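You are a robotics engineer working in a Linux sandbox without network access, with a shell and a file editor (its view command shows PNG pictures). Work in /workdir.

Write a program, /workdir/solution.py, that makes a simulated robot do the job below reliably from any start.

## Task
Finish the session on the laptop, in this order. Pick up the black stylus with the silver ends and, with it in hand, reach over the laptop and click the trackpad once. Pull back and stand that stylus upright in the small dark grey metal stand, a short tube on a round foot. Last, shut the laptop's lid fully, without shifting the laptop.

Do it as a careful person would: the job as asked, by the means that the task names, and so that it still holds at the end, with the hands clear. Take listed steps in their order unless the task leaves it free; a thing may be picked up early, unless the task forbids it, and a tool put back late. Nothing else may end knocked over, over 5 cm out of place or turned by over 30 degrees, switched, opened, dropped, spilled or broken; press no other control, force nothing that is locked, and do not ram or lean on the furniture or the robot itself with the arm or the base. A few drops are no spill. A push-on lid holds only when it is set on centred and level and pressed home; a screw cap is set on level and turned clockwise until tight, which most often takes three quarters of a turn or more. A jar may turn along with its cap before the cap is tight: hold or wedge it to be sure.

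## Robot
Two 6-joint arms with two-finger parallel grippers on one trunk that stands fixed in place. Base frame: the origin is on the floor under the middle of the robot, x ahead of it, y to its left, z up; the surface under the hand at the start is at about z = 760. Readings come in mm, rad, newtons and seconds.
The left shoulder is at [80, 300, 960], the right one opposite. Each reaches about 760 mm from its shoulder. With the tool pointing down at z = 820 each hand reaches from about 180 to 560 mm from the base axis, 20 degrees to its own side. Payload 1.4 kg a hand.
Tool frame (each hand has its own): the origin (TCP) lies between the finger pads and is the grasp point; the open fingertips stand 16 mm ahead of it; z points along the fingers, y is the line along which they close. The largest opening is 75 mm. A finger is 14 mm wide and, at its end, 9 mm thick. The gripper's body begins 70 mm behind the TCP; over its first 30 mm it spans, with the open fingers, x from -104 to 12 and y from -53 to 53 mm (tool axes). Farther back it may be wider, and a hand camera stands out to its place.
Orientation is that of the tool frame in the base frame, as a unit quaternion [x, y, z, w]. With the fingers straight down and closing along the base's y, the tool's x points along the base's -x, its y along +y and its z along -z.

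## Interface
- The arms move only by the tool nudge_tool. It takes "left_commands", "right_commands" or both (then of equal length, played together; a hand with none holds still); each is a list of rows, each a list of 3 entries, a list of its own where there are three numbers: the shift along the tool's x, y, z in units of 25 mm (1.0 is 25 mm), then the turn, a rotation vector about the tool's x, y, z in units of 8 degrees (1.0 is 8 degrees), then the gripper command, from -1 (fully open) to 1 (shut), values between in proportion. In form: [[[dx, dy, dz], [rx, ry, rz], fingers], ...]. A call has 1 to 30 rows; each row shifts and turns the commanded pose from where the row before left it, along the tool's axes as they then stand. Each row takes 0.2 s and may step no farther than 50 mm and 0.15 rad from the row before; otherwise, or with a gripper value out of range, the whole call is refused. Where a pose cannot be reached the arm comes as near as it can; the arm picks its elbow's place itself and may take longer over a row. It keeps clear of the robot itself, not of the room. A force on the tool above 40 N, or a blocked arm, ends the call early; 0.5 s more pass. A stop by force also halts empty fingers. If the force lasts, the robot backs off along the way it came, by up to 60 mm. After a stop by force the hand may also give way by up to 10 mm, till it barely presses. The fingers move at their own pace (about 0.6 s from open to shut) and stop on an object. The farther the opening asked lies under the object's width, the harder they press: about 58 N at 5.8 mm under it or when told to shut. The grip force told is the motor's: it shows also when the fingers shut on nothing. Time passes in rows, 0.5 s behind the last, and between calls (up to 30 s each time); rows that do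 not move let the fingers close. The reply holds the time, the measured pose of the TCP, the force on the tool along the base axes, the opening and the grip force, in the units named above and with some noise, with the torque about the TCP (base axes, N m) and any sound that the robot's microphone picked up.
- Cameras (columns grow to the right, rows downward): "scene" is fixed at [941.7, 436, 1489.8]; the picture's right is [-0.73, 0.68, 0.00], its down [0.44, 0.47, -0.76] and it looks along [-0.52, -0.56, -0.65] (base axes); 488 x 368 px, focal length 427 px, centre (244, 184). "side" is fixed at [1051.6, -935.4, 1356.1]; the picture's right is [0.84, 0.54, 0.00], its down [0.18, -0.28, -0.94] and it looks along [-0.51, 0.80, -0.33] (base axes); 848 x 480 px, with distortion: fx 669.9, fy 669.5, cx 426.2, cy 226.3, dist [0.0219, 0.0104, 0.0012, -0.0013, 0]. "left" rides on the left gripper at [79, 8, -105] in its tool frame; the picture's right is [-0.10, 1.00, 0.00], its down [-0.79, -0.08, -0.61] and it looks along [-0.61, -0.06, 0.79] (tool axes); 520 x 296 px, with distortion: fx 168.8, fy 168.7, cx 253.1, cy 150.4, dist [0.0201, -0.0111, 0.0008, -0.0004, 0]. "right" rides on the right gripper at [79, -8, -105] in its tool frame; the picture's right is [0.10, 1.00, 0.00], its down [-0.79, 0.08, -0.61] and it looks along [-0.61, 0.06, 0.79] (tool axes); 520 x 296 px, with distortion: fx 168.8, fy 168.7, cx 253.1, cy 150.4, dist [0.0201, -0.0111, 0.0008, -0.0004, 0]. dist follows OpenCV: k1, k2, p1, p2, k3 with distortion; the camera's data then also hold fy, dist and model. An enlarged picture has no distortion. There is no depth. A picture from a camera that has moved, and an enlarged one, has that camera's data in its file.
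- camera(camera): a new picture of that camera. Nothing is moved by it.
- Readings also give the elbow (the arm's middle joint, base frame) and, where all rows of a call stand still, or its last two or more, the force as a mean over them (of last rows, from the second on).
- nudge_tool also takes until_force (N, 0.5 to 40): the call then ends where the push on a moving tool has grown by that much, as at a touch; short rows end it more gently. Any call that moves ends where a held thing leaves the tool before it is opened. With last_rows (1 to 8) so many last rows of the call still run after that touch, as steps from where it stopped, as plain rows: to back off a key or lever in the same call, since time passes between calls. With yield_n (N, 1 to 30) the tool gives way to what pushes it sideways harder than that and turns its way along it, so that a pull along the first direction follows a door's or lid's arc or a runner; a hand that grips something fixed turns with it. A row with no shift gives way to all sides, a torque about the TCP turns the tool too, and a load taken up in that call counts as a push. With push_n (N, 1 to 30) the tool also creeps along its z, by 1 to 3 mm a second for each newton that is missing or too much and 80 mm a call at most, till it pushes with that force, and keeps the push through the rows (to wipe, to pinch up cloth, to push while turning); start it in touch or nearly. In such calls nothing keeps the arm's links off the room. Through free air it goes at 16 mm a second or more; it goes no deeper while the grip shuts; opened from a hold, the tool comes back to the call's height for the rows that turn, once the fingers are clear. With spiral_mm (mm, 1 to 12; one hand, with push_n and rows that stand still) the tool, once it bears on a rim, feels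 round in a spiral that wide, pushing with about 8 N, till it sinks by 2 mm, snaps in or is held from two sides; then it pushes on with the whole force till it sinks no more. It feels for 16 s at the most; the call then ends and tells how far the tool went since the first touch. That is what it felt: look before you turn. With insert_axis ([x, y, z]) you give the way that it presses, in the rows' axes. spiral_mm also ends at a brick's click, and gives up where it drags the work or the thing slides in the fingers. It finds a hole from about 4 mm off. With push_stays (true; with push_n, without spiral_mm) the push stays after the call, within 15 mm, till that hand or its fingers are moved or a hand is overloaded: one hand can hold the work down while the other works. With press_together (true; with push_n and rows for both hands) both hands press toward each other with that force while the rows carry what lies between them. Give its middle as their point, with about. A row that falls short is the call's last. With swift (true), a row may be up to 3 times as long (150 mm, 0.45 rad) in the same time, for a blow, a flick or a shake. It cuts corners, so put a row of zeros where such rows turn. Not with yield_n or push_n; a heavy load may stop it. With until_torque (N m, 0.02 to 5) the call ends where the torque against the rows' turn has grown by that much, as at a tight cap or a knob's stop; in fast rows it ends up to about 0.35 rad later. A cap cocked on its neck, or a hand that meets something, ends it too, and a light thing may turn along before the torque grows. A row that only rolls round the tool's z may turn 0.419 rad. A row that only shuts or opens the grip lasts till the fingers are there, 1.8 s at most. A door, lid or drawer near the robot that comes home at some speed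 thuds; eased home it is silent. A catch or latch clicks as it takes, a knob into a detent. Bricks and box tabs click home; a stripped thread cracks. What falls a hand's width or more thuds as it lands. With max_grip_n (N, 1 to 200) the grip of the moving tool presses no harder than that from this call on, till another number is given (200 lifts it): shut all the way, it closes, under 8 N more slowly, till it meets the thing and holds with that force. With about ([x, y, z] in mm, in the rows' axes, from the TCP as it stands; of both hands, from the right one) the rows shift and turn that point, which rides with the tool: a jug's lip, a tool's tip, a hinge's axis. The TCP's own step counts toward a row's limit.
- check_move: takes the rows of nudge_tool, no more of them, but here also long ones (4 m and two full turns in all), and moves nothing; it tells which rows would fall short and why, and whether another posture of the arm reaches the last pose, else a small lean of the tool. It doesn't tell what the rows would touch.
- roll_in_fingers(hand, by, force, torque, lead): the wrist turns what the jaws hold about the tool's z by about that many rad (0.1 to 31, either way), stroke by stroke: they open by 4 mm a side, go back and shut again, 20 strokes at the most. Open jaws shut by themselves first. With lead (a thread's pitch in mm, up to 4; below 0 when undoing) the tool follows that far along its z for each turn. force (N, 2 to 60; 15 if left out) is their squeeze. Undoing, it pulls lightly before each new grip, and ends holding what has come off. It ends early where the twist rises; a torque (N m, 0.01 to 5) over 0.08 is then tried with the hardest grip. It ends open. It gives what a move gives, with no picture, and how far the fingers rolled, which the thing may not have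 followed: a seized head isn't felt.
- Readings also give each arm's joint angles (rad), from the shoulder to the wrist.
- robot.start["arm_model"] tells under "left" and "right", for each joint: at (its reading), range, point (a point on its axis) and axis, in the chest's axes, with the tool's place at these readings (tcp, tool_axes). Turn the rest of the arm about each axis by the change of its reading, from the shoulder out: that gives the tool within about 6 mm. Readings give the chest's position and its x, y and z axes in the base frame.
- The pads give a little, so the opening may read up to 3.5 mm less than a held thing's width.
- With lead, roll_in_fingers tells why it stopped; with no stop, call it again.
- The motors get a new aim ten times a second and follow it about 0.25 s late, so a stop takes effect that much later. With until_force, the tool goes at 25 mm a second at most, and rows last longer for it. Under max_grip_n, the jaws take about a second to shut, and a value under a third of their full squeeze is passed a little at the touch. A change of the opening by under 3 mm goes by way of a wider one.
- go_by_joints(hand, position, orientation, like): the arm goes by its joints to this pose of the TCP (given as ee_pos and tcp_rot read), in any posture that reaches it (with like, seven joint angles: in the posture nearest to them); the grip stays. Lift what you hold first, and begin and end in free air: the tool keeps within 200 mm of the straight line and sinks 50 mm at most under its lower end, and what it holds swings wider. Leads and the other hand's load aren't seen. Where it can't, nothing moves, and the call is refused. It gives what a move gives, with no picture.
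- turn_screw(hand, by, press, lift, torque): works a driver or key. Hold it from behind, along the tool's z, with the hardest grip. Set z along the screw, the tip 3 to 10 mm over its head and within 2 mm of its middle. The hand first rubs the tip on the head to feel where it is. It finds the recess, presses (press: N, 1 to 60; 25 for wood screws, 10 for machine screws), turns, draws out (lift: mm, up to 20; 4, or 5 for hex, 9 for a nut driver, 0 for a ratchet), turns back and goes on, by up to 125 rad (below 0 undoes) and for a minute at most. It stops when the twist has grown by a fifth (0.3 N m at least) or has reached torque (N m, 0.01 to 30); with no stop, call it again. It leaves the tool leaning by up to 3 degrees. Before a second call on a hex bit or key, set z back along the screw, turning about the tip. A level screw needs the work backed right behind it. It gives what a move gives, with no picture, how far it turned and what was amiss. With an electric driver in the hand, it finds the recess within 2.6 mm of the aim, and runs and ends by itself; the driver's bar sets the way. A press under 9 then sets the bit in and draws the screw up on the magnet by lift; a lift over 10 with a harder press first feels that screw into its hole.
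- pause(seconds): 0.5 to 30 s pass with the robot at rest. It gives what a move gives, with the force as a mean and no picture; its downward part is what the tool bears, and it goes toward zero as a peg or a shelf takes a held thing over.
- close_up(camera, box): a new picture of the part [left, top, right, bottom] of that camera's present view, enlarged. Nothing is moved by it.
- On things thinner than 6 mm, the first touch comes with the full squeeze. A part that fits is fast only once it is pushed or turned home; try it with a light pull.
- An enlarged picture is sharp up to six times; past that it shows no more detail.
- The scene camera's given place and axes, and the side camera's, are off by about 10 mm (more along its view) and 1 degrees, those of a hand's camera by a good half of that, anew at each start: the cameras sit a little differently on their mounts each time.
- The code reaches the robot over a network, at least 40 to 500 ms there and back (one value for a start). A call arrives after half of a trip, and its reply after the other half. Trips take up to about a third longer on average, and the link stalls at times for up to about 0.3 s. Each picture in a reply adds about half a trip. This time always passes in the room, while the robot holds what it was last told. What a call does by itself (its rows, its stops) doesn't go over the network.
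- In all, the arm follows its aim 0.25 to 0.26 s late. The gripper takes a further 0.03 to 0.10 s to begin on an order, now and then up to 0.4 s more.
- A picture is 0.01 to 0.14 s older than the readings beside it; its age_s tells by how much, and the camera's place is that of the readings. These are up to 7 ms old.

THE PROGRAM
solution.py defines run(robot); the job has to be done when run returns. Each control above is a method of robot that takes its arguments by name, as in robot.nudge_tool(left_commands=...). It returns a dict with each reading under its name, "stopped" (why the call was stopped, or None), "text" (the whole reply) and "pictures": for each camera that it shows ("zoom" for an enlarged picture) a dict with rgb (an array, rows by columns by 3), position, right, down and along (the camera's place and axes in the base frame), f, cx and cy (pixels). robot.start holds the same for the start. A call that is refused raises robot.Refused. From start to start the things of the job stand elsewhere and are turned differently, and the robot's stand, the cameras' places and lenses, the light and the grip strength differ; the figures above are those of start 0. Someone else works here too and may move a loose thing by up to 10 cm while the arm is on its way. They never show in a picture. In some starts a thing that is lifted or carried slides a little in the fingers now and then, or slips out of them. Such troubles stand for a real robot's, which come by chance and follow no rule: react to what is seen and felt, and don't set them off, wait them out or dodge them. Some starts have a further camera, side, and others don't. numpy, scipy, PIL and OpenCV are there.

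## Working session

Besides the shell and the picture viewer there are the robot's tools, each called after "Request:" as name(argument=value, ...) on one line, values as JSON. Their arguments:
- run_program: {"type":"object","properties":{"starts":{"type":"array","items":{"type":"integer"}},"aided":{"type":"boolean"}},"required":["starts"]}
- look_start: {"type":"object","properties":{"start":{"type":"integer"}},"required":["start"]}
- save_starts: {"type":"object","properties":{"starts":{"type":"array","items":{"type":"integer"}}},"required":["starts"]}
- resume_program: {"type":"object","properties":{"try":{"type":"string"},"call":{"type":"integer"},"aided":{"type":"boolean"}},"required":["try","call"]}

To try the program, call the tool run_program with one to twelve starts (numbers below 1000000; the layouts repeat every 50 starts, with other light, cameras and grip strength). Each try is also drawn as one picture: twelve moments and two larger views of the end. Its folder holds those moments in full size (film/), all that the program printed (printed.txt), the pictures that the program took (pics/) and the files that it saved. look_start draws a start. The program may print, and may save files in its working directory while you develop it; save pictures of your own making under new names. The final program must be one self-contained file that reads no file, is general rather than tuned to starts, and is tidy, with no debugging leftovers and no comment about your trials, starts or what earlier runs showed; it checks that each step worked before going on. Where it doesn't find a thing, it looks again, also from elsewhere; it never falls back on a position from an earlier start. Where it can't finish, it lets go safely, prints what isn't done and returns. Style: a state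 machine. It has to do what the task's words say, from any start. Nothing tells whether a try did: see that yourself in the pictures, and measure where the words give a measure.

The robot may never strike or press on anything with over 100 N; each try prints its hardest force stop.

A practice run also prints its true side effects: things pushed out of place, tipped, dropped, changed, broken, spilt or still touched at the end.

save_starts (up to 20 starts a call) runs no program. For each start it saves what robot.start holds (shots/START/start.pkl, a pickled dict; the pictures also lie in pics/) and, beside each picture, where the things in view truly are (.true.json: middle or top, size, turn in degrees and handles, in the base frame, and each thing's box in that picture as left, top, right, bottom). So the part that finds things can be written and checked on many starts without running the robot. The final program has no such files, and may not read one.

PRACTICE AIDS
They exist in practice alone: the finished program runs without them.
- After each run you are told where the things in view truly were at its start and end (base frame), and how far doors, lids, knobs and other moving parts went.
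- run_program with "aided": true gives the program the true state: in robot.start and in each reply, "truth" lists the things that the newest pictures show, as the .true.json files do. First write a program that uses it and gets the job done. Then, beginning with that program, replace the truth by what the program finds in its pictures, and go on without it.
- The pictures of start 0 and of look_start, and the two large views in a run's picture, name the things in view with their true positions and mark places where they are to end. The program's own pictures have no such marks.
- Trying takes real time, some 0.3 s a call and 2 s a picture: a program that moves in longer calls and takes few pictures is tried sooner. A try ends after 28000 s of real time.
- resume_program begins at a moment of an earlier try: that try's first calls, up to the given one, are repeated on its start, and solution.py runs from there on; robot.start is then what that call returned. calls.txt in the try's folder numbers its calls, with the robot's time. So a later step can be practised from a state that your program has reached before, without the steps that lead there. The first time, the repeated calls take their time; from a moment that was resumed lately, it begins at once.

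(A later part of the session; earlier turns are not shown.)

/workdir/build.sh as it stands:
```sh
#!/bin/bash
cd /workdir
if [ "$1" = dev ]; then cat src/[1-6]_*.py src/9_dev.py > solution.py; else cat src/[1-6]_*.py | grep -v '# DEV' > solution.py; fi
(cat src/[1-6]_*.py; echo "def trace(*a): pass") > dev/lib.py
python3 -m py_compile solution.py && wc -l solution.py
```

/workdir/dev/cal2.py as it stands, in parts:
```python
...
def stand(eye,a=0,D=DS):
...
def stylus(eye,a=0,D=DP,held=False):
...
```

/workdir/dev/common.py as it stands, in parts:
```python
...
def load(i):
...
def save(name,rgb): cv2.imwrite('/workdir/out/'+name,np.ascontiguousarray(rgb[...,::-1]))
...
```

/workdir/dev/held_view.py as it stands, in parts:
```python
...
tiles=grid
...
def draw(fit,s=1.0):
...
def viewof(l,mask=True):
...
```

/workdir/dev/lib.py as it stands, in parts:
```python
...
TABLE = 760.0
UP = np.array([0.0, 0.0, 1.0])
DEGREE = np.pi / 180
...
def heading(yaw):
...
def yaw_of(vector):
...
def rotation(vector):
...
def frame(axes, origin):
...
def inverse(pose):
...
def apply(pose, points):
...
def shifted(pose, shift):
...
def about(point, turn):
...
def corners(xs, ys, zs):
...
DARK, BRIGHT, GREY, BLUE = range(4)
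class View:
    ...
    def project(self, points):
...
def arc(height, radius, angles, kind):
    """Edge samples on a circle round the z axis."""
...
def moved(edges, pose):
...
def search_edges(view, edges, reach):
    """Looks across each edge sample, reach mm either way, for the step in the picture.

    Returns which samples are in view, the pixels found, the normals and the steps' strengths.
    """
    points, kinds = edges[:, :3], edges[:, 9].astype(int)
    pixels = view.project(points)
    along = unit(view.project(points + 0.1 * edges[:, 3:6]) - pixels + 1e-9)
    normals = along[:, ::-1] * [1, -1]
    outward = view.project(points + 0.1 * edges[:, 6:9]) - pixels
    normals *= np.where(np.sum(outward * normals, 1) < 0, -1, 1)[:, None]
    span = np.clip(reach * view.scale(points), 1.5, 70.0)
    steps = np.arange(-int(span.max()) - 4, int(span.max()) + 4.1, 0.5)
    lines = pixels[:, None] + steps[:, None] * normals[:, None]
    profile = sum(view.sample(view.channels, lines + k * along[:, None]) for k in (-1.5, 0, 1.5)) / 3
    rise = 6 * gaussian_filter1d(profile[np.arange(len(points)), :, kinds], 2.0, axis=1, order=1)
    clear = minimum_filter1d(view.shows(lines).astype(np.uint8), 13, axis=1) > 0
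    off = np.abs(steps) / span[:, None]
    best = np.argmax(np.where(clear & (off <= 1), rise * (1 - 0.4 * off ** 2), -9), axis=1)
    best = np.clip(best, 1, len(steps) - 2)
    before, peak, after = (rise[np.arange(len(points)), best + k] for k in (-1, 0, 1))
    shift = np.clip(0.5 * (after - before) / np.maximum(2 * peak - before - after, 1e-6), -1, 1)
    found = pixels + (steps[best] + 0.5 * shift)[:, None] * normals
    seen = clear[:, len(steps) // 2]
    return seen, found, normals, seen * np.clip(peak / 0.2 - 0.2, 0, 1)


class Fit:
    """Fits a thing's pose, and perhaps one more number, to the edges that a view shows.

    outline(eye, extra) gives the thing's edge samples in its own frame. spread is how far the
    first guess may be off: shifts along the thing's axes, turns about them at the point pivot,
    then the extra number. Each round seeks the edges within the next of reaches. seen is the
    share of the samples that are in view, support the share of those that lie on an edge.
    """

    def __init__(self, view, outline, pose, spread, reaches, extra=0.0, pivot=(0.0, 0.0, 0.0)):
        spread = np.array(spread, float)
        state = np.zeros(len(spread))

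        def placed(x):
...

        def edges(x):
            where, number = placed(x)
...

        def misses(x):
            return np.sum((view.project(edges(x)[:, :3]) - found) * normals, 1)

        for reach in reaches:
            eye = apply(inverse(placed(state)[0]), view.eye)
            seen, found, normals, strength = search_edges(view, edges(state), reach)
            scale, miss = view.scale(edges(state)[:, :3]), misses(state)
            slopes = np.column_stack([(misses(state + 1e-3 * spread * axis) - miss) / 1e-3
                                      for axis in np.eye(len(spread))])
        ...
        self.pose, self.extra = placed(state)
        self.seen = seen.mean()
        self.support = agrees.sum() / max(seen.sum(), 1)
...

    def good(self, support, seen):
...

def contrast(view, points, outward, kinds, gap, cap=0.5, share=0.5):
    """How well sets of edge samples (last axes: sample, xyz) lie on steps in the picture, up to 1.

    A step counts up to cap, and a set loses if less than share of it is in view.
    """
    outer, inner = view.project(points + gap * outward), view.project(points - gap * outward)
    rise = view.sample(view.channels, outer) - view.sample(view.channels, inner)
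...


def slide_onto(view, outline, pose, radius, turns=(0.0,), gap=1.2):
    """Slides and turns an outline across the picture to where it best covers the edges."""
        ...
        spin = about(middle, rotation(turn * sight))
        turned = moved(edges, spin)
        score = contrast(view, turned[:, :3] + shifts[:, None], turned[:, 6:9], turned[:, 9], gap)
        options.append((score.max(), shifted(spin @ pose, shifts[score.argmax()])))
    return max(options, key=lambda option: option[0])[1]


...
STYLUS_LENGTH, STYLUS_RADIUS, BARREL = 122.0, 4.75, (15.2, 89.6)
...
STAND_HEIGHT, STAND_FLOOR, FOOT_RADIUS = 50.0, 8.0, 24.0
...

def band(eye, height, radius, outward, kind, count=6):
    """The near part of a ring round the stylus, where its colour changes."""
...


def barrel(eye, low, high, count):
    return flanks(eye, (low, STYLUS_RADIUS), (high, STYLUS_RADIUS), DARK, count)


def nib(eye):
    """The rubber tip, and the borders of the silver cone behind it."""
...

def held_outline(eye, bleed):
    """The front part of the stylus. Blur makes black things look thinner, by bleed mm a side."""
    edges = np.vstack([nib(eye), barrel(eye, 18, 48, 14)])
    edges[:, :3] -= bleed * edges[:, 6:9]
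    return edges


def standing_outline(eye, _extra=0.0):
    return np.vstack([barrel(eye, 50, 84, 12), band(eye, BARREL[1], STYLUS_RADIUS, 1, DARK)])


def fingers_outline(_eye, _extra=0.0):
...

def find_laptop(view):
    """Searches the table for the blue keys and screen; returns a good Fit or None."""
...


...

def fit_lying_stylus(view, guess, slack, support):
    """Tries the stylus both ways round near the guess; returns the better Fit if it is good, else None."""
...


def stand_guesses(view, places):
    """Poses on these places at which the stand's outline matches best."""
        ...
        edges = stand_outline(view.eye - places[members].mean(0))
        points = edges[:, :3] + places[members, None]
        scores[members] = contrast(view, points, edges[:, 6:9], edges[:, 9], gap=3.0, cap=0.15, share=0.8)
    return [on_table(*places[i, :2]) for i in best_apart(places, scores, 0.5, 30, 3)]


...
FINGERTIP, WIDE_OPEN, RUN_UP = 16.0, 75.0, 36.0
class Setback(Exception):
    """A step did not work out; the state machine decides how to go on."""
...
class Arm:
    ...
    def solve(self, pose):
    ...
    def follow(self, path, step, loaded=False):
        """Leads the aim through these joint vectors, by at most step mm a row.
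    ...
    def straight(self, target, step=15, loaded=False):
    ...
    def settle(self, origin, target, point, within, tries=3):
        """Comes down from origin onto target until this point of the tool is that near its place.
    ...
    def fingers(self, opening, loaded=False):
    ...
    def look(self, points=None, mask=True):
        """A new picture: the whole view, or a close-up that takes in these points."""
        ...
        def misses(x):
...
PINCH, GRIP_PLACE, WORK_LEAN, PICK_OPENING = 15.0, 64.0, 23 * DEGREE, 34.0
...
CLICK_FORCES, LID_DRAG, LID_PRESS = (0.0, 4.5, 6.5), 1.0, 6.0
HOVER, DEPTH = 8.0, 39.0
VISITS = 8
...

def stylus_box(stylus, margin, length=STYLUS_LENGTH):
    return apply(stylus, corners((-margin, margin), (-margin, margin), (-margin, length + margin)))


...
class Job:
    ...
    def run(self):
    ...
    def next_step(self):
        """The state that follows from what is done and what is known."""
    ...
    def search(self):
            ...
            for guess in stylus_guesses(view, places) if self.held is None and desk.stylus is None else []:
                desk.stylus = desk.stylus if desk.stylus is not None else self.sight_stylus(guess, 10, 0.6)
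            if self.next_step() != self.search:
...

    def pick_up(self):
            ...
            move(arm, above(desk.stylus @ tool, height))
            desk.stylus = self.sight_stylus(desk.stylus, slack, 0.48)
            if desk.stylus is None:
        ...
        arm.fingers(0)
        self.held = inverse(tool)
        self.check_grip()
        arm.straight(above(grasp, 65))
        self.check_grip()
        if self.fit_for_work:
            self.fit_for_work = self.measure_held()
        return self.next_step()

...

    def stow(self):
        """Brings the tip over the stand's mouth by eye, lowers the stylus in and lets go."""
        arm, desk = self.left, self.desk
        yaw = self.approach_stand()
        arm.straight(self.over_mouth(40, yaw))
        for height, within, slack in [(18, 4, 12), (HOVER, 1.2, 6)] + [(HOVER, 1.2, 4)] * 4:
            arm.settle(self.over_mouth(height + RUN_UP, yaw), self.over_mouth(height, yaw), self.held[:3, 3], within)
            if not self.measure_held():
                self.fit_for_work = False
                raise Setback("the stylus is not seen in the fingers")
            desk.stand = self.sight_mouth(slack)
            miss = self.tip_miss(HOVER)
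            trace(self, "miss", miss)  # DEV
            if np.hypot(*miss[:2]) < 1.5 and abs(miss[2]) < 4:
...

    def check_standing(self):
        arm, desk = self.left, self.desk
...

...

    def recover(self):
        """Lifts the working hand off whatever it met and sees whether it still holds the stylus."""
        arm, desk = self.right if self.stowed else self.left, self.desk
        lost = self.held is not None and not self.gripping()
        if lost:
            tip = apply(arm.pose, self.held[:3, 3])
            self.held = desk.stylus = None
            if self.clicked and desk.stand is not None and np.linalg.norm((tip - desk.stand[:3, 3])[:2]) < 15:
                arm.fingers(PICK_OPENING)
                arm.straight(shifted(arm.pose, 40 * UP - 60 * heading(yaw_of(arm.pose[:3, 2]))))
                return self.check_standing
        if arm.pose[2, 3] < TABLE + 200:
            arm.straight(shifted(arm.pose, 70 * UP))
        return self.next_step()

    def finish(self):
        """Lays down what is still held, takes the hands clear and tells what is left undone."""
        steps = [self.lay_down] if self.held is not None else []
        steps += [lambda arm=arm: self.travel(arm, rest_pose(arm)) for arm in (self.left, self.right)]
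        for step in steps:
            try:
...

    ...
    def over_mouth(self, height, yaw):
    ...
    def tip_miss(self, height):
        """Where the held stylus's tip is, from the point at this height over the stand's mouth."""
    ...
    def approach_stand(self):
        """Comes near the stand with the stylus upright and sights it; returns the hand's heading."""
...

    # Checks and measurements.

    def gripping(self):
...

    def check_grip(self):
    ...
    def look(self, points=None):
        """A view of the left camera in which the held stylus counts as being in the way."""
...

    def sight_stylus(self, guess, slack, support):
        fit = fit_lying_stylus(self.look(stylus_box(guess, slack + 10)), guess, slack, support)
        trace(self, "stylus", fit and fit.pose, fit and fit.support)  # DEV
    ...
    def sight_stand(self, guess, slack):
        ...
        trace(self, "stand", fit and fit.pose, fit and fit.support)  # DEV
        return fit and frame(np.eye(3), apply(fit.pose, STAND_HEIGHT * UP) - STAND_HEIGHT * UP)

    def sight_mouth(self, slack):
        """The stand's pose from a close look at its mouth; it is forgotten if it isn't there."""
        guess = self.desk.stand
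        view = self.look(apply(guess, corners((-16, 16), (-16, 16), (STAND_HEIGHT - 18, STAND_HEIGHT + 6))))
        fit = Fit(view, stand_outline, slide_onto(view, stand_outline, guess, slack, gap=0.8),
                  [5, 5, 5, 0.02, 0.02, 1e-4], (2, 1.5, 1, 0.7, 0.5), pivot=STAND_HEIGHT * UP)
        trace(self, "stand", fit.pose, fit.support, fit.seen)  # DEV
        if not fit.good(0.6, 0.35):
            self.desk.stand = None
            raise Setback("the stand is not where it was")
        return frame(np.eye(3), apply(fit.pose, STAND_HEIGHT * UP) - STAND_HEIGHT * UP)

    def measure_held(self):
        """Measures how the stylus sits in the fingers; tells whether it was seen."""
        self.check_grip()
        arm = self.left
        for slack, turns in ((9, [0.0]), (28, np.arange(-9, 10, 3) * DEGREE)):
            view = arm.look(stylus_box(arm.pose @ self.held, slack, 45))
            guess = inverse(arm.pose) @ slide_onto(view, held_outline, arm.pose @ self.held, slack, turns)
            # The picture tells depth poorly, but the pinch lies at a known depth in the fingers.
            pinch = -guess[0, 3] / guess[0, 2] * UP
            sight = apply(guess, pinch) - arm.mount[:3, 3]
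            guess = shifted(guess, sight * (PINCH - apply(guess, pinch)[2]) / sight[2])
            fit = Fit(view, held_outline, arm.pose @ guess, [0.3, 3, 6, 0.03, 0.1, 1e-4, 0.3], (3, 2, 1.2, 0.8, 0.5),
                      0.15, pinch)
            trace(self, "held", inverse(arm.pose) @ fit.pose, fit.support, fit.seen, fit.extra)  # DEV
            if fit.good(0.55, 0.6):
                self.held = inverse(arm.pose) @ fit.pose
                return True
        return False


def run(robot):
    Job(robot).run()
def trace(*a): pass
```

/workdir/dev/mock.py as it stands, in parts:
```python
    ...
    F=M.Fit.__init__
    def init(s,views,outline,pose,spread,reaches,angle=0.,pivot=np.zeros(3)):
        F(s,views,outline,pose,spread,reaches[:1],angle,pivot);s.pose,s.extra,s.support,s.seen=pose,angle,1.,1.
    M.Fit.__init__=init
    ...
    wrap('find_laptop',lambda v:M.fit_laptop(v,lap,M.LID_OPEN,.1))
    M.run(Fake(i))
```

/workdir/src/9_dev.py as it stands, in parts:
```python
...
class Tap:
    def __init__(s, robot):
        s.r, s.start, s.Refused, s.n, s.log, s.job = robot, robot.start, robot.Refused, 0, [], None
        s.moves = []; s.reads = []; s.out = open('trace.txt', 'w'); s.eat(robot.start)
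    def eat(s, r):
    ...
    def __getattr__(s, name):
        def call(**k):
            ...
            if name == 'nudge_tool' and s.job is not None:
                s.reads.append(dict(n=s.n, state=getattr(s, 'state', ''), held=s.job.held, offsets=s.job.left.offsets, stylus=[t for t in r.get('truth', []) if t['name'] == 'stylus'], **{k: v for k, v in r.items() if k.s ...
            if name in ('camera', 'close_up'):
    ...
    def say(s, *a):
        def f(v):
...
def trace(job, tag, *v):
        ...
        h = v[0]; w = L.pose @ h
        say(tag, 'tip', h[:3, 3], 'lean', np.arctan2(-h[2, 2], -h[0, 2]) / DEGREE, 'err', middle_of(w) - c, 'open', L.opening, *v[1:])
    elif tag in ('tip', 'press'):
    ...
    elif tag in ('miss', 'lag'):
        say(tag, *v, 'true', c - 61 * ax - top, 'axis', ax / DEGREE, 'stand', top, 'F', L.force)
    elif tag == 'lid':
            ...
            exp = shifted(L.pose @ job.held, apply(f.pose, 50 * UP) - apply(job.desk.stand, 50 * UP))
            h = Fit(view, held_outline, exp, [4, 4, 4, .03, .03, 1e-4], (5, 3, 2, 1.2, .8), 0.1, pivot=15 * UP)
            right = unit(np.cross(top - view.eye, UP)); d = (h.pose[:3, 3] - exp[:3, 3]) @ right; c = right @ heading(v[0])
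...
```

```bash
cd /workdir && cat > dev/edit.py <<'EOF'
def sub(path, old, new):
    path='/workdir/src/'+{'G':'1_geometry','V':'2_vision','T':'3_things','A':'4_arm','P':'5_plan','J':'6_job','D':'9_dev'}[path]+'.py'
    s=open(path).read(); assert s.count(old)==1, (path, s.count(old), old); open(path,'w').write(s.replace(old,new))
def between(path, start, end, new):
    p='/workdir/src/'+{'G':'1_geometry','V':'2_vision','T':'3_things','A':'4_arm','P':'5_plan','J':'6_job','D':'9_dev'}[path]+'.py'
    s=open(p).read(); assert s.count(start)==1,(s.count(start),start); i=s.index(start); j=s.index(end,i) if end else len(s); open(p,'w').write(s[:i]+new+s[j:])
EOF
cd dev && python3 - <<'EOF'
from edit import *
sub('V','''    share of the samples that are in view, support the share of those that lie on an edge.
    """

    def __init__(self, view, outline, pose, spread, reaches, extra=0.0, pivot=(0.0, 0.0, 0.0)):
        spread = np.array(spread, float)
''','''    share of the samples that are in view, support the share of those that lie on an edge.
    also lists further close-ups from the same place.
    """

    def __init__(self, view, outline, pose, spread, reaches, extra=0.0, pivot=(0.0, 0.0, 0.0), also=()):
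        views, spread = [view, *also], np.array(spread, float)
''')
sub('V','''            return np.sum((view.project(edges(x)[:, :3]) - found) * normals, 1)
''','''            points = edges(x)[:, :3]
            return np.sum((np.vstack([each.project(points) for each in views]) - found) * normals, 1)
''')
sub('V','''            seen, found, normals, strength = search_edges(view, edges(state), reach)
            scale, miss = view.scale(edges(state)[:, :3]), misses(state)
''','''            searches = [search_edges(each, edges(state), reach) for each in views]
            seen, found, normals, scale, strength = (np.concatenate(part) for part in zip(*searches))
            miss = misses(state)
''')
sub('V','self.seen = seen.mean()','self.seen = seen.reshape(len(views), -1).any(0).mean()')
sub('V','''    Returns which samples are in view, the pixels found, the normals and the steps' strengths.
''','''    Returns which samples are in view, the pixels found, their normals and scales, and the steps' strengths.
''')
sub('V','''    span = np.clip(reach * view.scale(points), 1.5, 70.0)
''','''    scale = view.scale(points)
    span = np.clip(reach * scale, 1.5, 70.0)
''')
sub('V','return seen, found, normals, seen *','return seen, found, normals, scale, seen *')
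sub('V','''def contrast(view, points, outward, kinds, gap, cap=0.5, share=0.5):
    """How well sets of edge samples (last axes: sample, xyz) lie on steps in the picture, up to 1.

    A step counts up to cap, and a set loses if less than share of it is in view.
    """
    outer,''','''def contrast(view, edges, shifts, gap, cap=0.5, share=0.5):
    """How well edge samples lie on steps in the picture, up to 1, when moved by each of the shifts.

    A step counts up to cap, and the samples lose if less than share of them is in view.
    """
    points, outward, kinds = edges[:, :3] + np.array(shifts)[..., None, :], edges[:, 6:9], edges[:, 9]
    outer,''')
sub('V','''        turned = moved(edges, spin)
        score = contrast(view, turned[:, :3] + shifts[:, None], turned[:, 6:9], turned[:, 9], gap)
''','''        score = contrast(view, moved(edges, spin), shifts, gap)
''')
sub('T','''        points = edges[:, :3] + places[members, None]
        scores[members] = contrast(view, points, edges[:, 6:9], edges[:, 9], gap=3.0, cap=0.15, share=0.8)
''','''        scores[members] = contrast(view, edges, places[members], gap=3.0, cap=0.15, share=0.8)
''')
between('T','def band(','def barrel(','''def band(eye, height, radius, outward, kind, count=6, width=40):
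    """The near part of a ring round the stylus, where its colour changes."""
    edges = arc(height, radius, yaw_of(eye) + np.linspace(-width, width, count) * DEGREE, kind)
    edges[:, 6:9] = outward * UP
    return edges


''')
between('T','def held_outline(','def standing_outline(','''def held_outline(eye, bleed):
    """The front part of the stylus, and the barrel's far end that shows between the fingers.

    Blur makes black things look thinner, by bleed mm a side.
    """
    edges = np.vstack([nib(eye), barrel(eye, 18, 48, 14), band(eye, BARREL[1], STYLUS_RADIUS, 1, DARK, 7, 25)])
    edges[:, :3] -= bleed * edges[:, 6:9]
    return edges


''')
between('T','def fit_lying_stylus(','def stand_guesses(','''def stylus_marks(view, stylus):
    """How clearly the rubber tip, the barrel's two ends and its flanks show at this pose."""
    eye = apply(inverse(stylus), view.eye)
    marks = [(nib(eye)[:11], 1.5), (band(eye, BARREL[0], STYLUS_RADIUS, -1, DARK), 2.5),
             (band(eye, BARREL[1], STYLUS_RADIUS, 1, DARK), 2.5), (barrel(eye, 19, 78, 10), 4.0)]
    return [contrast(view, moved(edges, stylus), np.zeros(3), gap, cap=0.3) for edges, gap in marks]


def fit_lying_stylus(view, guess, slack):
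    """Tries the stylus both ways round near the guess; returns the better Fit if it is good, else None."""
    middle, turns = UP * STYLUS_LENGTH / 2, np.arange(-6, 7, 3) * DEGREE
    fits = [Fit(view, lying_outline, slide_onto(view, lying_outline, pose, slack, turns, 1.8),
                [10, 10, 10, 0.1, 0.06, 1e-4], (6, 4, 3, 2, 1.2, 0.8), pivot=middle)
            for pose in (guess, guess @ about(middle, rotation([np.pi, 0, 0])))]
    fit = max(fits, key=lambda fit: fit.support + np.mean(stylus_marks(view, fit.pose)))
    trace(None, "ways", *[f.support + np.mean(stylus_marks(view, f.pose)) for f in fits], fit.seen, *stylus_marks(view, fit.pose))  # DEV
    return fit if fit.good(0.42, 0.6) and min(stylus_marks(view, fit.pose)[1:]) > 0.45 else None


''')
sub('J','self.sight_stylus(guess, 10, 0.6)','self.sight_stylus(guess, 10)')
sub('J','self.sight_stylus(desk.stylus, slack, 0.48)','self.sight_stylus(desk.stylus, slack)')
sub('J','''    def sight_stylus(self, guess, slack, support):
        fit = fit_lying_stylus(self.look(stylus_box(guess, slack + 10)), guess, slack, support)''','''    def sight_stylus(self, guess, slack):
        fit = fit_lying_stylus(self.look(stylus_box(guess, slack + 10)), guess, slack)''')
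between('J','    def stow(self):','    def check_standing(','''    def stow(self):
        """Brings the tip over the stand's mouth by eye, lowers the stylus in and lets go."""
        arm, desk = self.left, self.desk
        yaw = self.approach_stand()
        self.hover(yaw)
        trace(self, "scene", yaw)  # DEV
        self.lower_in(yaw)
        self.held = desk.stylus = None
        arm.fingers(PICK_OPENING)
        arm.straight(shifted(arm.pose, 30 * UP - 60 * heading(yaw)))
        return self.check_standing

''')
sub('J','''    # Checks and measurements.
''','''    def hover(self, yaw):
        """Looks and corrects until the tip rests just over the middle of the mouth."""
        arm, desk = self.left, self.desk
        arm.straight(self.over_mouth(40, yaw))
        for height, within, slack in [(16, 4, 12), (HOVER, 1.5, 8)] + [(HOVER, 1.5, 4)] * 4:
            arm.settle(self.over_mouth(height + RUN_UP, yaw), self.over_mouth(height, yaw), self.held[:3, 3], within)
            self.measure_held()
            if not self.sight_mouth(slack) and height == HOVER:
                desk.stand = None
                raise Setback("the stand is not where it was")
            miss = self.tip_miss(HOVER)
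            trace(self, "miss", miss)  # DEV
            if np.hypot(*miss[:2]) < 2.0 and abs(miss[2]) < 4:
                return
        raise Setback("the tip does not come to rest over the mouth")

    def lower_in(self, yaw):
        """Lowers the stylus into the stand in short steps, steering the tip back to the axis after each.

        The aim is never far below the tip. So where the barrel's shoulder catches on the rim, it
        only rests there until it has been steered clear.
        """
        arm, miss, trim, height, stalls = self.left, self.tip_miss(0), np.zeros(3), HOVER, 0
        while miss[2] > 3 - DEPTH:
            before, height = miss[2], np.clip(miss[2] - 5, -DEPTH, height)
            arm.follow([arm.solve(shifted(self.over_mouth(height, yaw), trim))], 2, loaded=True)
            self.check_grip()
            if self.tip_miss(before)[2] > -1.2:
                stalls += 1
                if stalls > 8:
                    raise Setback("the stylus does not go in")
                self.sight_mouth(3)
            miss = self.tip_miss(0)
            trim -= 0.6 * miss * [1, 1, 0]
            trace(self, "lag", miss, stalls)  # DEV

    # Checks and measurements.
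''')
between('J','    def sight_mouth(','def run(robot)','''    def sight_mouth(self, slack):
        """Corrects the stand's pose from a close look at its mouth; tells whether that was seen."""
        guess = self.desk.stand
        view = self.look(apply(guess, corners((-16, 16), (-16, 16), (STAND_HEIGHT - 18, STAND_HEIGHT + 6))))
        fit = Fit(view, stand_outline, slide_onto(view, stand_outline, guess, slack, gap=0.8),
                  [5, 5, 5, 0.02, 0.02, 1e-4], (2, 1.5, 1, 0.7, 0.5), pivot=STAND_HEIGHT * UP)
        trace(self, "stand", fit.pose, fit.support, fit.seen)  # DEV
        if fit.good(0.65, 0.22):
            self.desk.stand = levelled_stand(fit.pose)
        return fit.good(0.65, 0.22)

    def measure_held(self):
        """Measures how the stylus sits in the fingers, for it may have slid."""
        self.check_grip()
        arm = self.left
        for slack, turns in ((9, [0.0]), (28, np.arange(-9, 10, 3) * DEGREE)):
            front = arm.look(stylus_box(arm.pose @ self.held, slack, 45))
            guess = slide_onto(front, held_outline, arm.pose @ self.held, slack, turns)
            rear = arm.look(stylus_box(guess, 10, BARREL[1], BARREL[1]), mask=False)
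            fit = Fit(front, held_outline, guess, [3, 3, 6, 0.03, 0.15, 1e-4, 0.3], (5, 3, 2, 1.2, 0.8, 0.5),
                      0.15, GRIP_PLACE * UP, [rear])
            trace(self, "held", inverse(arm.pose) @ fit.pose, fit.support, fit.seen, fit.extra)  # DEV
            if fit.good(0.6, 0.6):
                self.held = inverse(arm.pose) @ fit.pose
                return
        self.fit_for_work = False
        raise Setback("the stylus is not seen in the fingers")


''')
sub('J','return fit and frame(np.eye(3), apply(fit.pose, STAND_HEIGHT * UP) - STAND_HEIGHT * UP)','return fit and levelled_stand(fit.pose)')
sub('J','''def stylus_box(stylus, margin, length=STYLUS_LENGTH):
    return apply(stylus, corners((-margin, margin), (-margin, margin), (-margin, length + margin)))
''','''def stylus_box(stylus, margin, last=STYLUS_LENGTH, first=0.0):
    return apply(stylus, corners((-margin, margin), (-margin, margin), (first - margin, last + margin)))
''')
sub('J','''        if self.fit_for_work:
            self.fit_for_work = self.measure_held()
''','''        if self.fit_for_work:
            self.measure_held()
''')
sub('T','''def find_laptop(view):''','''def levelled_stand(stand):
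    """The upright stand that has its mouth where this one has."""
    return frame(np.eye(3), apply(stand, STAND_HEIGHT * UP) - STAND_HEIGHT * UP)


def find_laptop(view):''')
sub('D',"say(tag, 'tip', h[:3, 3], 'lean',","say(tag, 'tip', h[:3, 3], 'pinch', h[2, 3] - h[0, 3] / h[0, 2] * h[2, 2], -h[0, 3] / h[0, 2], 'lean',")
sub('D',"h = Fit(view, held_outline, exp,","h = Fit(view, lambda e, b: held_outline(e, b)[:-7], exp,")
sub('D',"state=getattr(s, 'state', ''), held=s.job.held","state=s.state, held=s.job.held")
sub('D',"s.moves = [];","s.state = ''; s.moves = [];")
sub('D',"say(tag, *v, 'true', c - 61 * ax - top, 'axis', ax / DEGREE, 'stand', top, 'F', L.force)","say(tag, *v, 'true', c - 61 * ax - top, 'st', top[:2])")
EOF
cd .. && cat > sum.sh <<'EOF'
#!/bin/bash
# sum.sh RUNPREFIX : one short report per start
for d in /workdir/runs/$1*; do t=$d/trace.txt
echo "$(basename $d): $(grep '==' $t | awk '{printf "%s ", $4}' | sed 's/prepare locate_laptop //; s/check_standing locate_lid shut_lid check_lid/../')"
echo "   pinch/place/lean $(grep ' held' $t | awk '{printf "%.1f/%.0f/%.0f ", $9,$10,$12}') cross $(grep cross $t | awk '{printf "%s(%s) ", $7, $11}')"
echo "   in $(grep ' lag ' $t | tr -d '[]' | awk '{printf "%.1f,%.1f@%.0f%s ", $4,$5,$6,($7>p?"!":""); p=$7}') stand $(grep -E ' (lag|miss) ' $t | sed 's/.* st //' | uniq | tr -d '\n')"
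grep TEXT $t | grep -v 'None heard: click$' | cut -c1-150 | head -5
done
EOF
./build.sh dev && cd dev && sed -i 's/def init(s,views,outline,pose,spread,reaches,angle=0.,pivot=np.zeros(3)):/def init(s,views,outline,pose,spread,reaches,angle=0.,pivot=np.zeros(3),also=()):/; s/F(s,views,outline,pose,spread,reaches\[:1\],angle,pivot)/F(s,views,outline,pose,spread,reaches[:1],angle,pivot,also)/' mock.py && sed -i "s/    M.run(Fake(i))/    wrap('stylus_marks',lambda *a:[1,1,1,1]);M.run(Fake(i))/" mock.py && python3 mock.py 7 | tail -5
```

```text
1440 solution.py
Done.
```

```bash
cd /workdir/dev && python3 - <<'EOF'
from edit import *
sub('J','while miss[2] > 3 - DEPTH:','while miss[2] > -DEPTH:')
sub('J','np.clip(miss[2] - 5, -DEPTH, height)','min(height, miss[2] - 5 - stalls / 2)')
sub('J','HOVER, DEPTH = 8.0, 39.0','HOVER, DEPTH = 8.0, 35.0')
sub('J','''        self.fit_for_work = False
        self.clicked =''','''        self.fit_for_work = False
        self.setbacks = 0  # since the stylus was last picked up
        self.clicked =''')
sub('J','''        self.held = inverse(tool)
''','''        self.held, self.setbacks = inverse(tool), 0
''')
between('J','    def recover(self):','    def finish(','''    def recover(self):
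        """Lifts the working hand off whatever it met and sees whether it still holds the stylus.

        A hold with which things go wrong twice is given up for a fresh one.
        """
        arm, desk = self.right if self.stowed else self.left, self.desk
        self.setbacks += 1
        self.fit_for_work &= self.setbacks < 2
        if self.held is not None and not self.gripping():
            tip = apply(arm.pose, self.held[:3, 3])
            self.held = desk.stylus = None
            if self.clicked and desk.stand is not None and np.linalg.norm((tip - desk.stand[:3, 3])[:2]) < 15:
                arm.fingers(PICK_OPENING)
                arm.straight(shifted(arm.pose, 40 * UP - 60 * heading(yaw_of(arm.pose[:3, 2]))))
                return self.check_standing
        if arm.pose[2, 3] < TABLE + 200:
            arm.straight(shifted(arm.pose, 70 * UP))
        return self.next_step()

''')
EOF
cd .. && ./build.sh dev && cd dev && python3 mock.py 7 | tail -5
```

```text
1445 solution.py
Done.
```

Request:
run_program(starts=[13,14,15], aided=true)

```text
start 13: the program ran to its end; ended at 236 s after 132 calls; force stops 0; side effects: none; picture: runs/021_start13/film.png
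truly, at the start (base frame, mm): stylus middle [372.0, 170.0, 765.0], turned 130.0 degrees; trackpad middle [435.0, -150.0, 768.0], slid to -0.0 (shut 0.0, open 1.0); stylus stand top [460.0, 159.0, 768.0], turned 161.0 degrees; laptop lid middle [627.0, -150.0, 880.0], turned to 95.7 degrees (shut 0.0, open 105.0); right arrow key middle [492.0, -279.0, 771.0], slid to -0.0 (shut 0.0, open 1.0); down arrow key middle [492.0, -260.0, 771.0], slid to -0.0 (shut 0.0, open 1.0); up arrow key middle [501.0, -260.0, 771.0], slid to -0.0 (shut 0.0, open 1.0); left arrow key middle [492.0, -240.0, 771.0], slid to -0.0 (shut 0.0, open 1.0); right shift key middle [516.0, -267.0, 771.0], slid to -0.0 (shut 0.0, open 1.0); right ctrl key middle [497.0, -221.0, 771.0], slid to -0.0 (shut 0.0, open 1.0); slash key middle [516.0, -236.0, 771.0], slid to -0.0 (shut 0.0, open 1.0); enter key middle [535.0, -271.0, 772.0], slid to -0.0 (shut 0.0, open 1.0); menu key middle [497.0, -202.0, 771.0], slid to -0.0 (shut 0.0, open 1.0); full stop key middle [516.0, -217.0, 771.0], slid to -0.0 (shut 0.0, open 1.0); quote key middle [535.0, -245.0, 772.0], slid to -0.0 (shut 0.0, open 1.0); stylus stand middle [460.0, 159.0, 785.0], turned 161.0 degrees
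truly, at the end (base frame, mm): stylus middle [453.0, 163.0, 829.0], turned 149.0 degrees; trackpad middle [435.0, -150.0, 768.0], slid to -0.0 (shut 0.0, open 1.0); stylus stand top [457.0, 160.0, 768.0], turned 160.0 degrees; laptop lid middle [498.0, -150.0, 774.0], turned to -0.0 degrees (shut 0.0, open 105.0); right arrow key middle [492.0, -279.0, 771.0], slid to -0.0 (shut 0.0, open 1.0); down arrow key middle [492.0, -260.0, 771.0], slid to -0.0 (shut 0.0, open 1.0); up arrow key middle [501.0, -260.0, 771.0], slid to -0.0 (shut 0.0, open 1.0); left arrow key middle [492.0, -240.0, 771.0], slid to -0.0 (shut 0.0, open 1.0); right shift key middle [516.0, -267.0, 771.0], slid to -0.0 (shut 0.0, open 1.0); right ctrl key middle [497.0, -221.0, 771.0], slid to -0.0 (shut 0.0, open 1.0); slash key middle [516.0, -236.0, 771.0], slid to -0.0 (shut 0.0, open 1.0); menu key middle [497.0, -202.0, 771.0], slid to -0.0 (shut 0.0, open 1.0); enter key middle [535.0, -271.0, 772.0], slid to -0.0 (shut 0.0, open 1.0); stylus stand middle [457.0, 160.0, 785.0], turned 160.0 degrees; full stop key middle [516.0, -217.0, 771.0], slid to -0.0 (shut 0.0, open 1.0); quote key middle [535.0, -245.0, 772.0], slid to -0.0 (shut 0.0, open 1.0)
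truly, parts that move: trackpad slides from 0 (shut) to 1 (open) mm: -0 at the start, -0 to 0.6 on the way, -0 at the end; laptop lid turns from 0 (shut) to 105 (open) degrees: 95.7 at the start, -0 to 95.7 on the way, -0 at the end; right arrow key slides from 0 (shut) to 1 (open) mm: -0 at the start, -0 to -0 on the way, -0 at the end; down arrow key slides from 0 (shut) to 1 (open) mm: -0 at the start, -0 to -0 on the way, -0 at the end; up arrow key slides from 0 (shut) to 1 (open) mm: -0 at the start, -0 to -0 on the way, -0 at the end; left arrow key slides from 0 (shut) to 1 (open) mm: -0 at the start, -0 to -0 on the way, -0 at the end; right shift key slides from 0 (shut) to 1 (open) mm: -0 at the start, -0 to -0 on the way, -0 at the end; right ctrl key slides from 0 (shut) to 1 (open) mm: -0 at the start, -0 to -0 on the way, -0 at the end
Done.

start 14: the program ran to its end; ended at 221 s after 119 calls; force stops 0; side effects: none; picture: runs/021_start14/film.png
truly, at the start (base frame, mm): stylus middle [280.0, 237.0, 765.0], turned 88.0 degrees; trackpad middle [385.0, -100.0, 768.0], slid to -0.0 (shut 0.0, open 1.0); stylus stand top [524.0, 197.0, 768.0], turned -162.0 degrees; laptop lid middle [577.0, -100.0, 880.0], turned to 95.7 degrees (shut 0.0, open 105.0); right arrow key middle [442.0, -229.0, 771.0], slid to -0.0 (shut 0.0, open 1.0); down arrow key middle [442.0, -210.0, 771.0], slid to -0.0 (shut 0.0, open 1.0); up arrow key middle [451.0, -210.0, 771.0], slid to -0.0 (shut 0.0, open 1.0); right shift key middle [466.0, -217.0, 771.0], slid to -0.0 (shut 0.0, open 1.0); enter key middle [485.0, -221.0, 772.0], slid to -0.0 (shut 0.0, open 1.0); left arrow key middle [442.0, -190.0, 771.0], slid to -0.0 (shut 0.0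, open 1.0); memory card middle [512.0, -258.0, 769.0], turned 0.0 degrees; backslash key middle [504.0, -229.0, 772.0], slid to -0.0 (shut 0.0, open 1.0); slash key middle [466.0, -186.0, 771.0], slid to -0.0 (shut 0.0, open 1.0); quote key middle [485.0, -195.0, 772.0], slid to -0.0 (shut 0.0, open 1.0); right ctrl key middle [447.0, -171.0, 771.0], slid to -0.0 (shut 0.0, open 1.0); right bracket key middle [504.0, -210.0, 772.0], slid to -0.0 (shut 0.0, open 1.0)
truly, at the end (base frame, mm): stylus middle [520.0, 199.0, 829.0], turned 178.0 degrees; trackpad middle [385.0, -100.0, 768.0], slid to -0.0 (shut 0.0, open 1.0); stylus stand top [524.0, 197.0, 768.0], turned -162.0 degrees; laptop lid middle [448.0, -100.0, 774.0], turned to -0.0 degrees (shut 0.0, open 105.0); right shift key middle [466.0, -217.0, 771.0], slid to -0.0 (shut 0.0, open 1.0); left arrow key middle [442.0, -190.0, 771.0], slid to -0.0 (shut 0.0, open 1.0); right ctrl key middle [447.0, -171.0, 771.0], slid to -0.0 (shut 0.0, open 1.0); slash key middle [466.0, -186.0, 771.0], slid to -0.0 (shut 0.0, open 1.0); memory card middle [511.0, -258.0, 769.0], turned 0.0 degrees; quote key middle [485.0, -195.0, 772.0], slid to -0.0 (shut 0.0, open 1.0); menu key middle [447.0, -152.0, 771.0], slid to -0.0 (shut 0.0, open 1.0); right bracket key middle [504.0, -210.0, 772.0], slid to -0.0 (shut 0.0, open 1.0); full stop key middle [466.0, -167.0, 771.0], slid to -0.0 (shut 0.0, open 1.0); semicolon key middle [485.0, -176.0, 772.0], slid to -0.0 (shut 0.0, open 1.0); backspace key middle [523.0, -224.0, 773.0], slid to -0.0 (shut 0.0, open 1.0); left bracket key middle [504.0, -190.0, 772.0], slid to -0.0 (shut 0.0, open 1.0)
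truly, parts that move: trackpad slides from 0 (shut) to 1 (open) mm: -0 at the start, -0 to 0.6 on the way, -0 at the end; laptop lid turns from 0 (shut) to 105 (open) degrees: 95.7 at the start, -0 to 95.7 on the way, -0 at the end; right arrow key slides from 0 (shut) to 1 (open) mm: -0 at the start, -0 to -0 on the way, -0 at the end; down arrow key slides from 0 (shut) to 1 (open) mm: -0 at the start, -0 to -0 on the way, -0 at the end; up arrow key slides from 0 (shut) to 1 (open) mm: -0 at the start, -0 to -0 on the way, -0 at the end; right shift key slides from 0 (shut) to 1 (open) mm: -0 at the start, -0 to -0 on the way, -0 at the end; enter key slides from 0 (shut) to 1 (open) mm: -0 at the start, -0 to -0 on the way, -0 at the end; left arrow key slides from 0 (shut) to 1 (open) mm: -0 at the start, -0 to -0 on the way, -0 at the end
Done.

start 15: the program ran to its end; ended at 240 s after 129 calls; force stops 0; side effects: none; picture: runs/021_start15/film.png
truly, at the start (base frame, mm): stylus middle [553.0, 297.0, 765.0], turned -161.0 degrees; trackpad middle [435.0, -50.0, 768.0], slid to -0.0 (shut 0.0, open 1.0); stylus stand top [527.0, 175.0, 768.0], turned -112.0 degrees; laptop lid middle [627.0, -50.0, 880.0], turned to 95.7 degrees (shut 0.0, open 105.0); down arrow key middle [492.0, -160.0, 771.0], slid to -0.0 (shut 0.0, open 1.0); right shift key middle [516.0, -167.0, 771.0], slid to -0.0 (shut 0.0, open 1.0); left arrow key middle [492.0, -140.0, 771.0], slid to -0.0 (shut 0.0, open 1.0); enter key middle [535.0, -171.0, 772.0], slid to -0.0 (shut 0.0, open 1.0); memory card middle [562.0, -208.0, 769.0], turned 0.0 degrees; slash key middle [516.0, -136.0, 771.0], slid to -0.0 (shut 0.0, open 1.0); right ctrl key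 middle [497.0, -121.0, 771.0], slid to -0.0 (shut 0.0, open 1.0); backspace key middle [574.0, -174.0, 773.0], slid to -0.0 (shut 0.0, open 1.0); full stop key middle [516.0, -117.0, 771.0], slid to -0.0 (shut 0.0, open 1.0); menu key middle [497.0, -102.0, 771.0], slid to -0.0 (shut 0.0, open 1.0); comma key middle [516.0, -98.0, 771.0], slid to -0.0 (shut 0.0, open 1.0); letter l key middle [535.0, -107.0, 772.0], slid to -0.0 (shut 0.0, open 1.0)
truly, at the end (base frame, mm): stylus middle [526.0, 175.0, 829.0], turned -95.0 degrees; trackpad middle [435.0, -50.0, 768.0], slid to -0.0 (shut 0.0, open 1.0); stylus stand top [526.0, 175.0, 768.0], turned -111.0 degrees; laptop lid middle [498.0, -50.0, 774.0], turned to -0.0 degrees (shut 0.0, open 105.0); right shift key middle [516.0, -167.0, 771.0], slid to -0.0 (shut 0.0, open 1.0); left arrow key middle [492.0, -140.0, 771.0], slid to -0.0 (shut 0.0, open 1.0); enter key middle [535.0, -171.0, 772.0], slid to -0.0 (shut 0.0, open 1.0); memory card middle [561.0, -208.0, 769.0], turned 0.0 degrees; stylus stand middle [526.0, 175.0, 785.0], turned -111.0 degrees; right ctrl key middle [497.0, -121.0, 771.0], slid to -0.0 (shut 0.0, open 1.0); slash key middle [516.0, -136.0, 771.0], slid to -0.0 (shut 0.0, open 1.0); quote key middle [535.0, -145.0, 772.0], slid to -0.0 (shut 0.0, open 1.0); right bracket key middle [554.0, -160.0, 772.0], slid to -0.0 (shut 0.0, open 1.0); menu key middle [497.0, -102.0, 771.0], slid to -0.0 (shut 0.0, open 1.0); full stop key middle [516.0, -117.0, 771.0], slid to -0.0 (shut 0.0, open 1.0); flash drive middle [588.0, -211.0, 769.0], turned 0.0 degrees
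truly, parts that move: trackpad slides from 0 (shut) to 1 (open) mm: -0 at the start, -0 to 0.6 on the way, -0 at the end; laptop lid turns from 0 (shut) to 105 (open) degrees: 95.7 at the start, -0 to 95.7 on the way, -0 at the end; down arrow key slides from 0 (shut) to 1 (open) mm: -0 at the start, -0 to -0 on the way, -0 at the end; right shift key slides from 0 (shut) to 1 (open) mm: -0 at the start, -0 to -0 on the way, -0 at the end; left arrow key slides from 0 (shut) to 1 (open) mm: -0 at the start, -0 to -0 on the way, -0 at the end; enter key slides from 0 (shut) to 1 (open) mm: -0 at the start, -0 to -0 on the way, -0 at the end; slash key slides from 0 (shut) to 1 (open) mm: -0 at the start, -0 to -0 on the way, -0 at the end; right ctrl key slides from 0 (shut) to 1 (open) mm: -0 at the start, -0 to -0 on the way, -0 at the end
Done.
```

```bash
cd /workdir && ./sum.sh 021
```

```text
021_start13: search pick_up lay_down pick_up click stow .. 
   pinch/place/lean 19.3/63/23 21.6/62/24 23.5/61/26 26.6/59/29 26.9/59/28  cross 3.98(0.77) 2.73(0.91) 
   in -0.8,-0.6@4 -1.2,-0.0@-1 -0.9,-1.0@-5 0.4,-0.5@-10 0.6,-0.7@-13 1.0,-0.9@-16 0.9,-0.4@-18 0.6,-0.4@-21 1.0,-0.2@-23 1.3,-1.6@-23! -0.2,-0.1@-26 -0.5,0.2@-28 -0.8,0.3@-31 -0.5,0.4@-35 -0.5,-0.0@-39  stand [460.0 159.0][458.0 160.0][457.0 160.0]
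021_start14: search pick_up click stow .. 
   pinch/place/lean 18.2/64/22 18.2/63/21 18.2/64/22 18.3/64/22 18.2/64/22  cross 1.88(0.67) 2.24(0.82) 
   in 0.3,-0.6@4 -0.8,-0.7@-2 -0.5,-0.5@-7 0.2,-0.8@-13 1.3,-0.5@-18 0.1,-0.8@-22 0.3,-1.1@-26 0.5,0.5@-30 0.7,0.6@-34 0.3,0.4@-36  stand [524.0 197.0]
021_start15: search pick_up lay_down pick_up click stow .. 
   pinch/place/lean 18.6/64/22 18.4/64/22 18.5/64/22 18.5/64/22 18.5/64/22  cross 1.50(0.97) 1.59(0.98) 
   in -0.1,-1.0@3 -0.2,-0.8@-2 0.4,-1.0@-8 -0.6,-0.6@-13 0.7,-0.7@-18 2.3,-2.2@-19! 1.8,-2.0@-19! 1.7,-1.5@-20! -1.7,0.9@-25 -2.3,0.7@-30 -2.9,0.7@-39  stand [527.0 175.0][528.0 174.0][527.0 175.0][526.0 175.0]
```

```bash
cd /workdir/dev && cat > held2.py <<'EOF'
import sys
from held_view import *
import lib
np.set_printoptions(precision=2,suppress=True,linewidth=200)
def pairs(r):
    L=pickle.load(open(r+'/log.pkl','rb'))
    idx=[int(l.split()[1][1:]) for l in open(r+'/trace.txt') if l.split()[2]=='held']
    return L,idx
def views(L,i):
    a=dict(L[i-1],held=None);b=dict(L[i],held=None);return viewof(a),viewof(b,False)
def desc(h): return 'tip %s pinch %.1f place %.1f lean %.1f'%(h[:3,3],h[2,3]-h[0,3]/h[0,2]*h[2,2],-h[0,3]/h[0,2],np.degrees(np.arctan2(-h[2,2],-h[0,2])))
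def drawv(fit,view,k):
    _,seen,found,normals,miss,strength=fit.dev;n=len(seen)//2;s=slice(k*n,(k+1)*n)
    class F: dev=(view,seen[s],found[s],normals[s],miss[s],strength[s])
    return draw(F,1.4)
if __name__=='__main__':
    ims=[]
    for r,k in(('021_start14',-1),('021_start13',-1)):
        L,idx=pairs('/workdir/runs/'+r);i=idx[k];front,rear=views(L,i);T=L[i]['T']
        g=slide_onto(front,held_outline,T@L[i]['held'],9)
        f=Fit(front,held_outline,g,[3,3,6,.03,.15,1e-4,.3],(5,3,2,1.2,.8,.5),.15,GRIP_PLACE*UP,[rear])
        print(r,desc(inverse(T)@f.pose),f.extra,f.support,L[i]['mount'][:3,3],front.focal,rear.focal,L[i]['open'])
        _,seen,found,normals,miss,strength=f.dev;print(miss[seen]);print(L[i]['pic']['along'],L[i-1]['pic']['along'])
        ims+=[cv2.resize(drawv(f,front,0),(728,414)),cv2.resize(drawv(f,rear,1),(728,414))]
    save('a.png',tiles(ims,2))
EOF
python3 held2.py
```

```text
021_start14 tip [59.06  1.87 41.54] pinch 18.2 place 63.5 lean 21.5 0.16819121216919808 0.9978753549081308 [  76.43    5.31 -107.81] [537.6 537.6] [1011. 1011.] 7.8
[ 0.1   0.38  0.05  0.42  0.09  0.29  0.2   0.2   0.48  0.41  0.34  0.1  -0.05 -0.02 -0.04 -0.03  0.03  0.1   0.22 -0.1  -0.04 -0.04 -0.15 -0.01 -0.05 -0.12 -0.17 -0.09 -0.15 -0.21 -0.02 -0.18 -0.15
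 -0.05  0.01 -0.09  0.02 -0.11 -0.07 -0.16 -0.07 -0.15 -0.11 -0.17 -0.18 -0.05 -0.18 -0.02  0.08  0.08  0.16 -0.11 -0.09  0.04]
[ 0.92 -0.24  0.31] [ 0.92 -0.24  0.31]
021_start13 tip [52.14  2.84 54.99] pinch 26.9 place 59.3 lean 28.3 0.14707430194307508 1.0 [ 66.55  11.15 -98.55] [539.1 539.1] [1009.6 1009.6] 6.7
[ 0.07  0.42  0.23  0.12  0.03  0.51  0.03  0.62  0.88  0.85  0.62  0.14 -0.01 -0.05  0.04  0.06  0.03  0.11  0.1   0.05 -0.03 -0.01 -0.09 -0.01 -0.19 -0.05 -0.18  0.   -0.18 -0.08 -0.21 -0.21 -0.26
 -0.11 -0.05 -0.07 -0.01 -0.14 -0.01 -0.17 -0.13 -0.02 -0.18 -0.09 -0.13 -0.19 -0.14 -0.02  0.05  0.07  0.14  0.2  -0.2  -0.06]
[ 0.91 -0.39  0.15] [ 0.91 -0.39  0.15]
```

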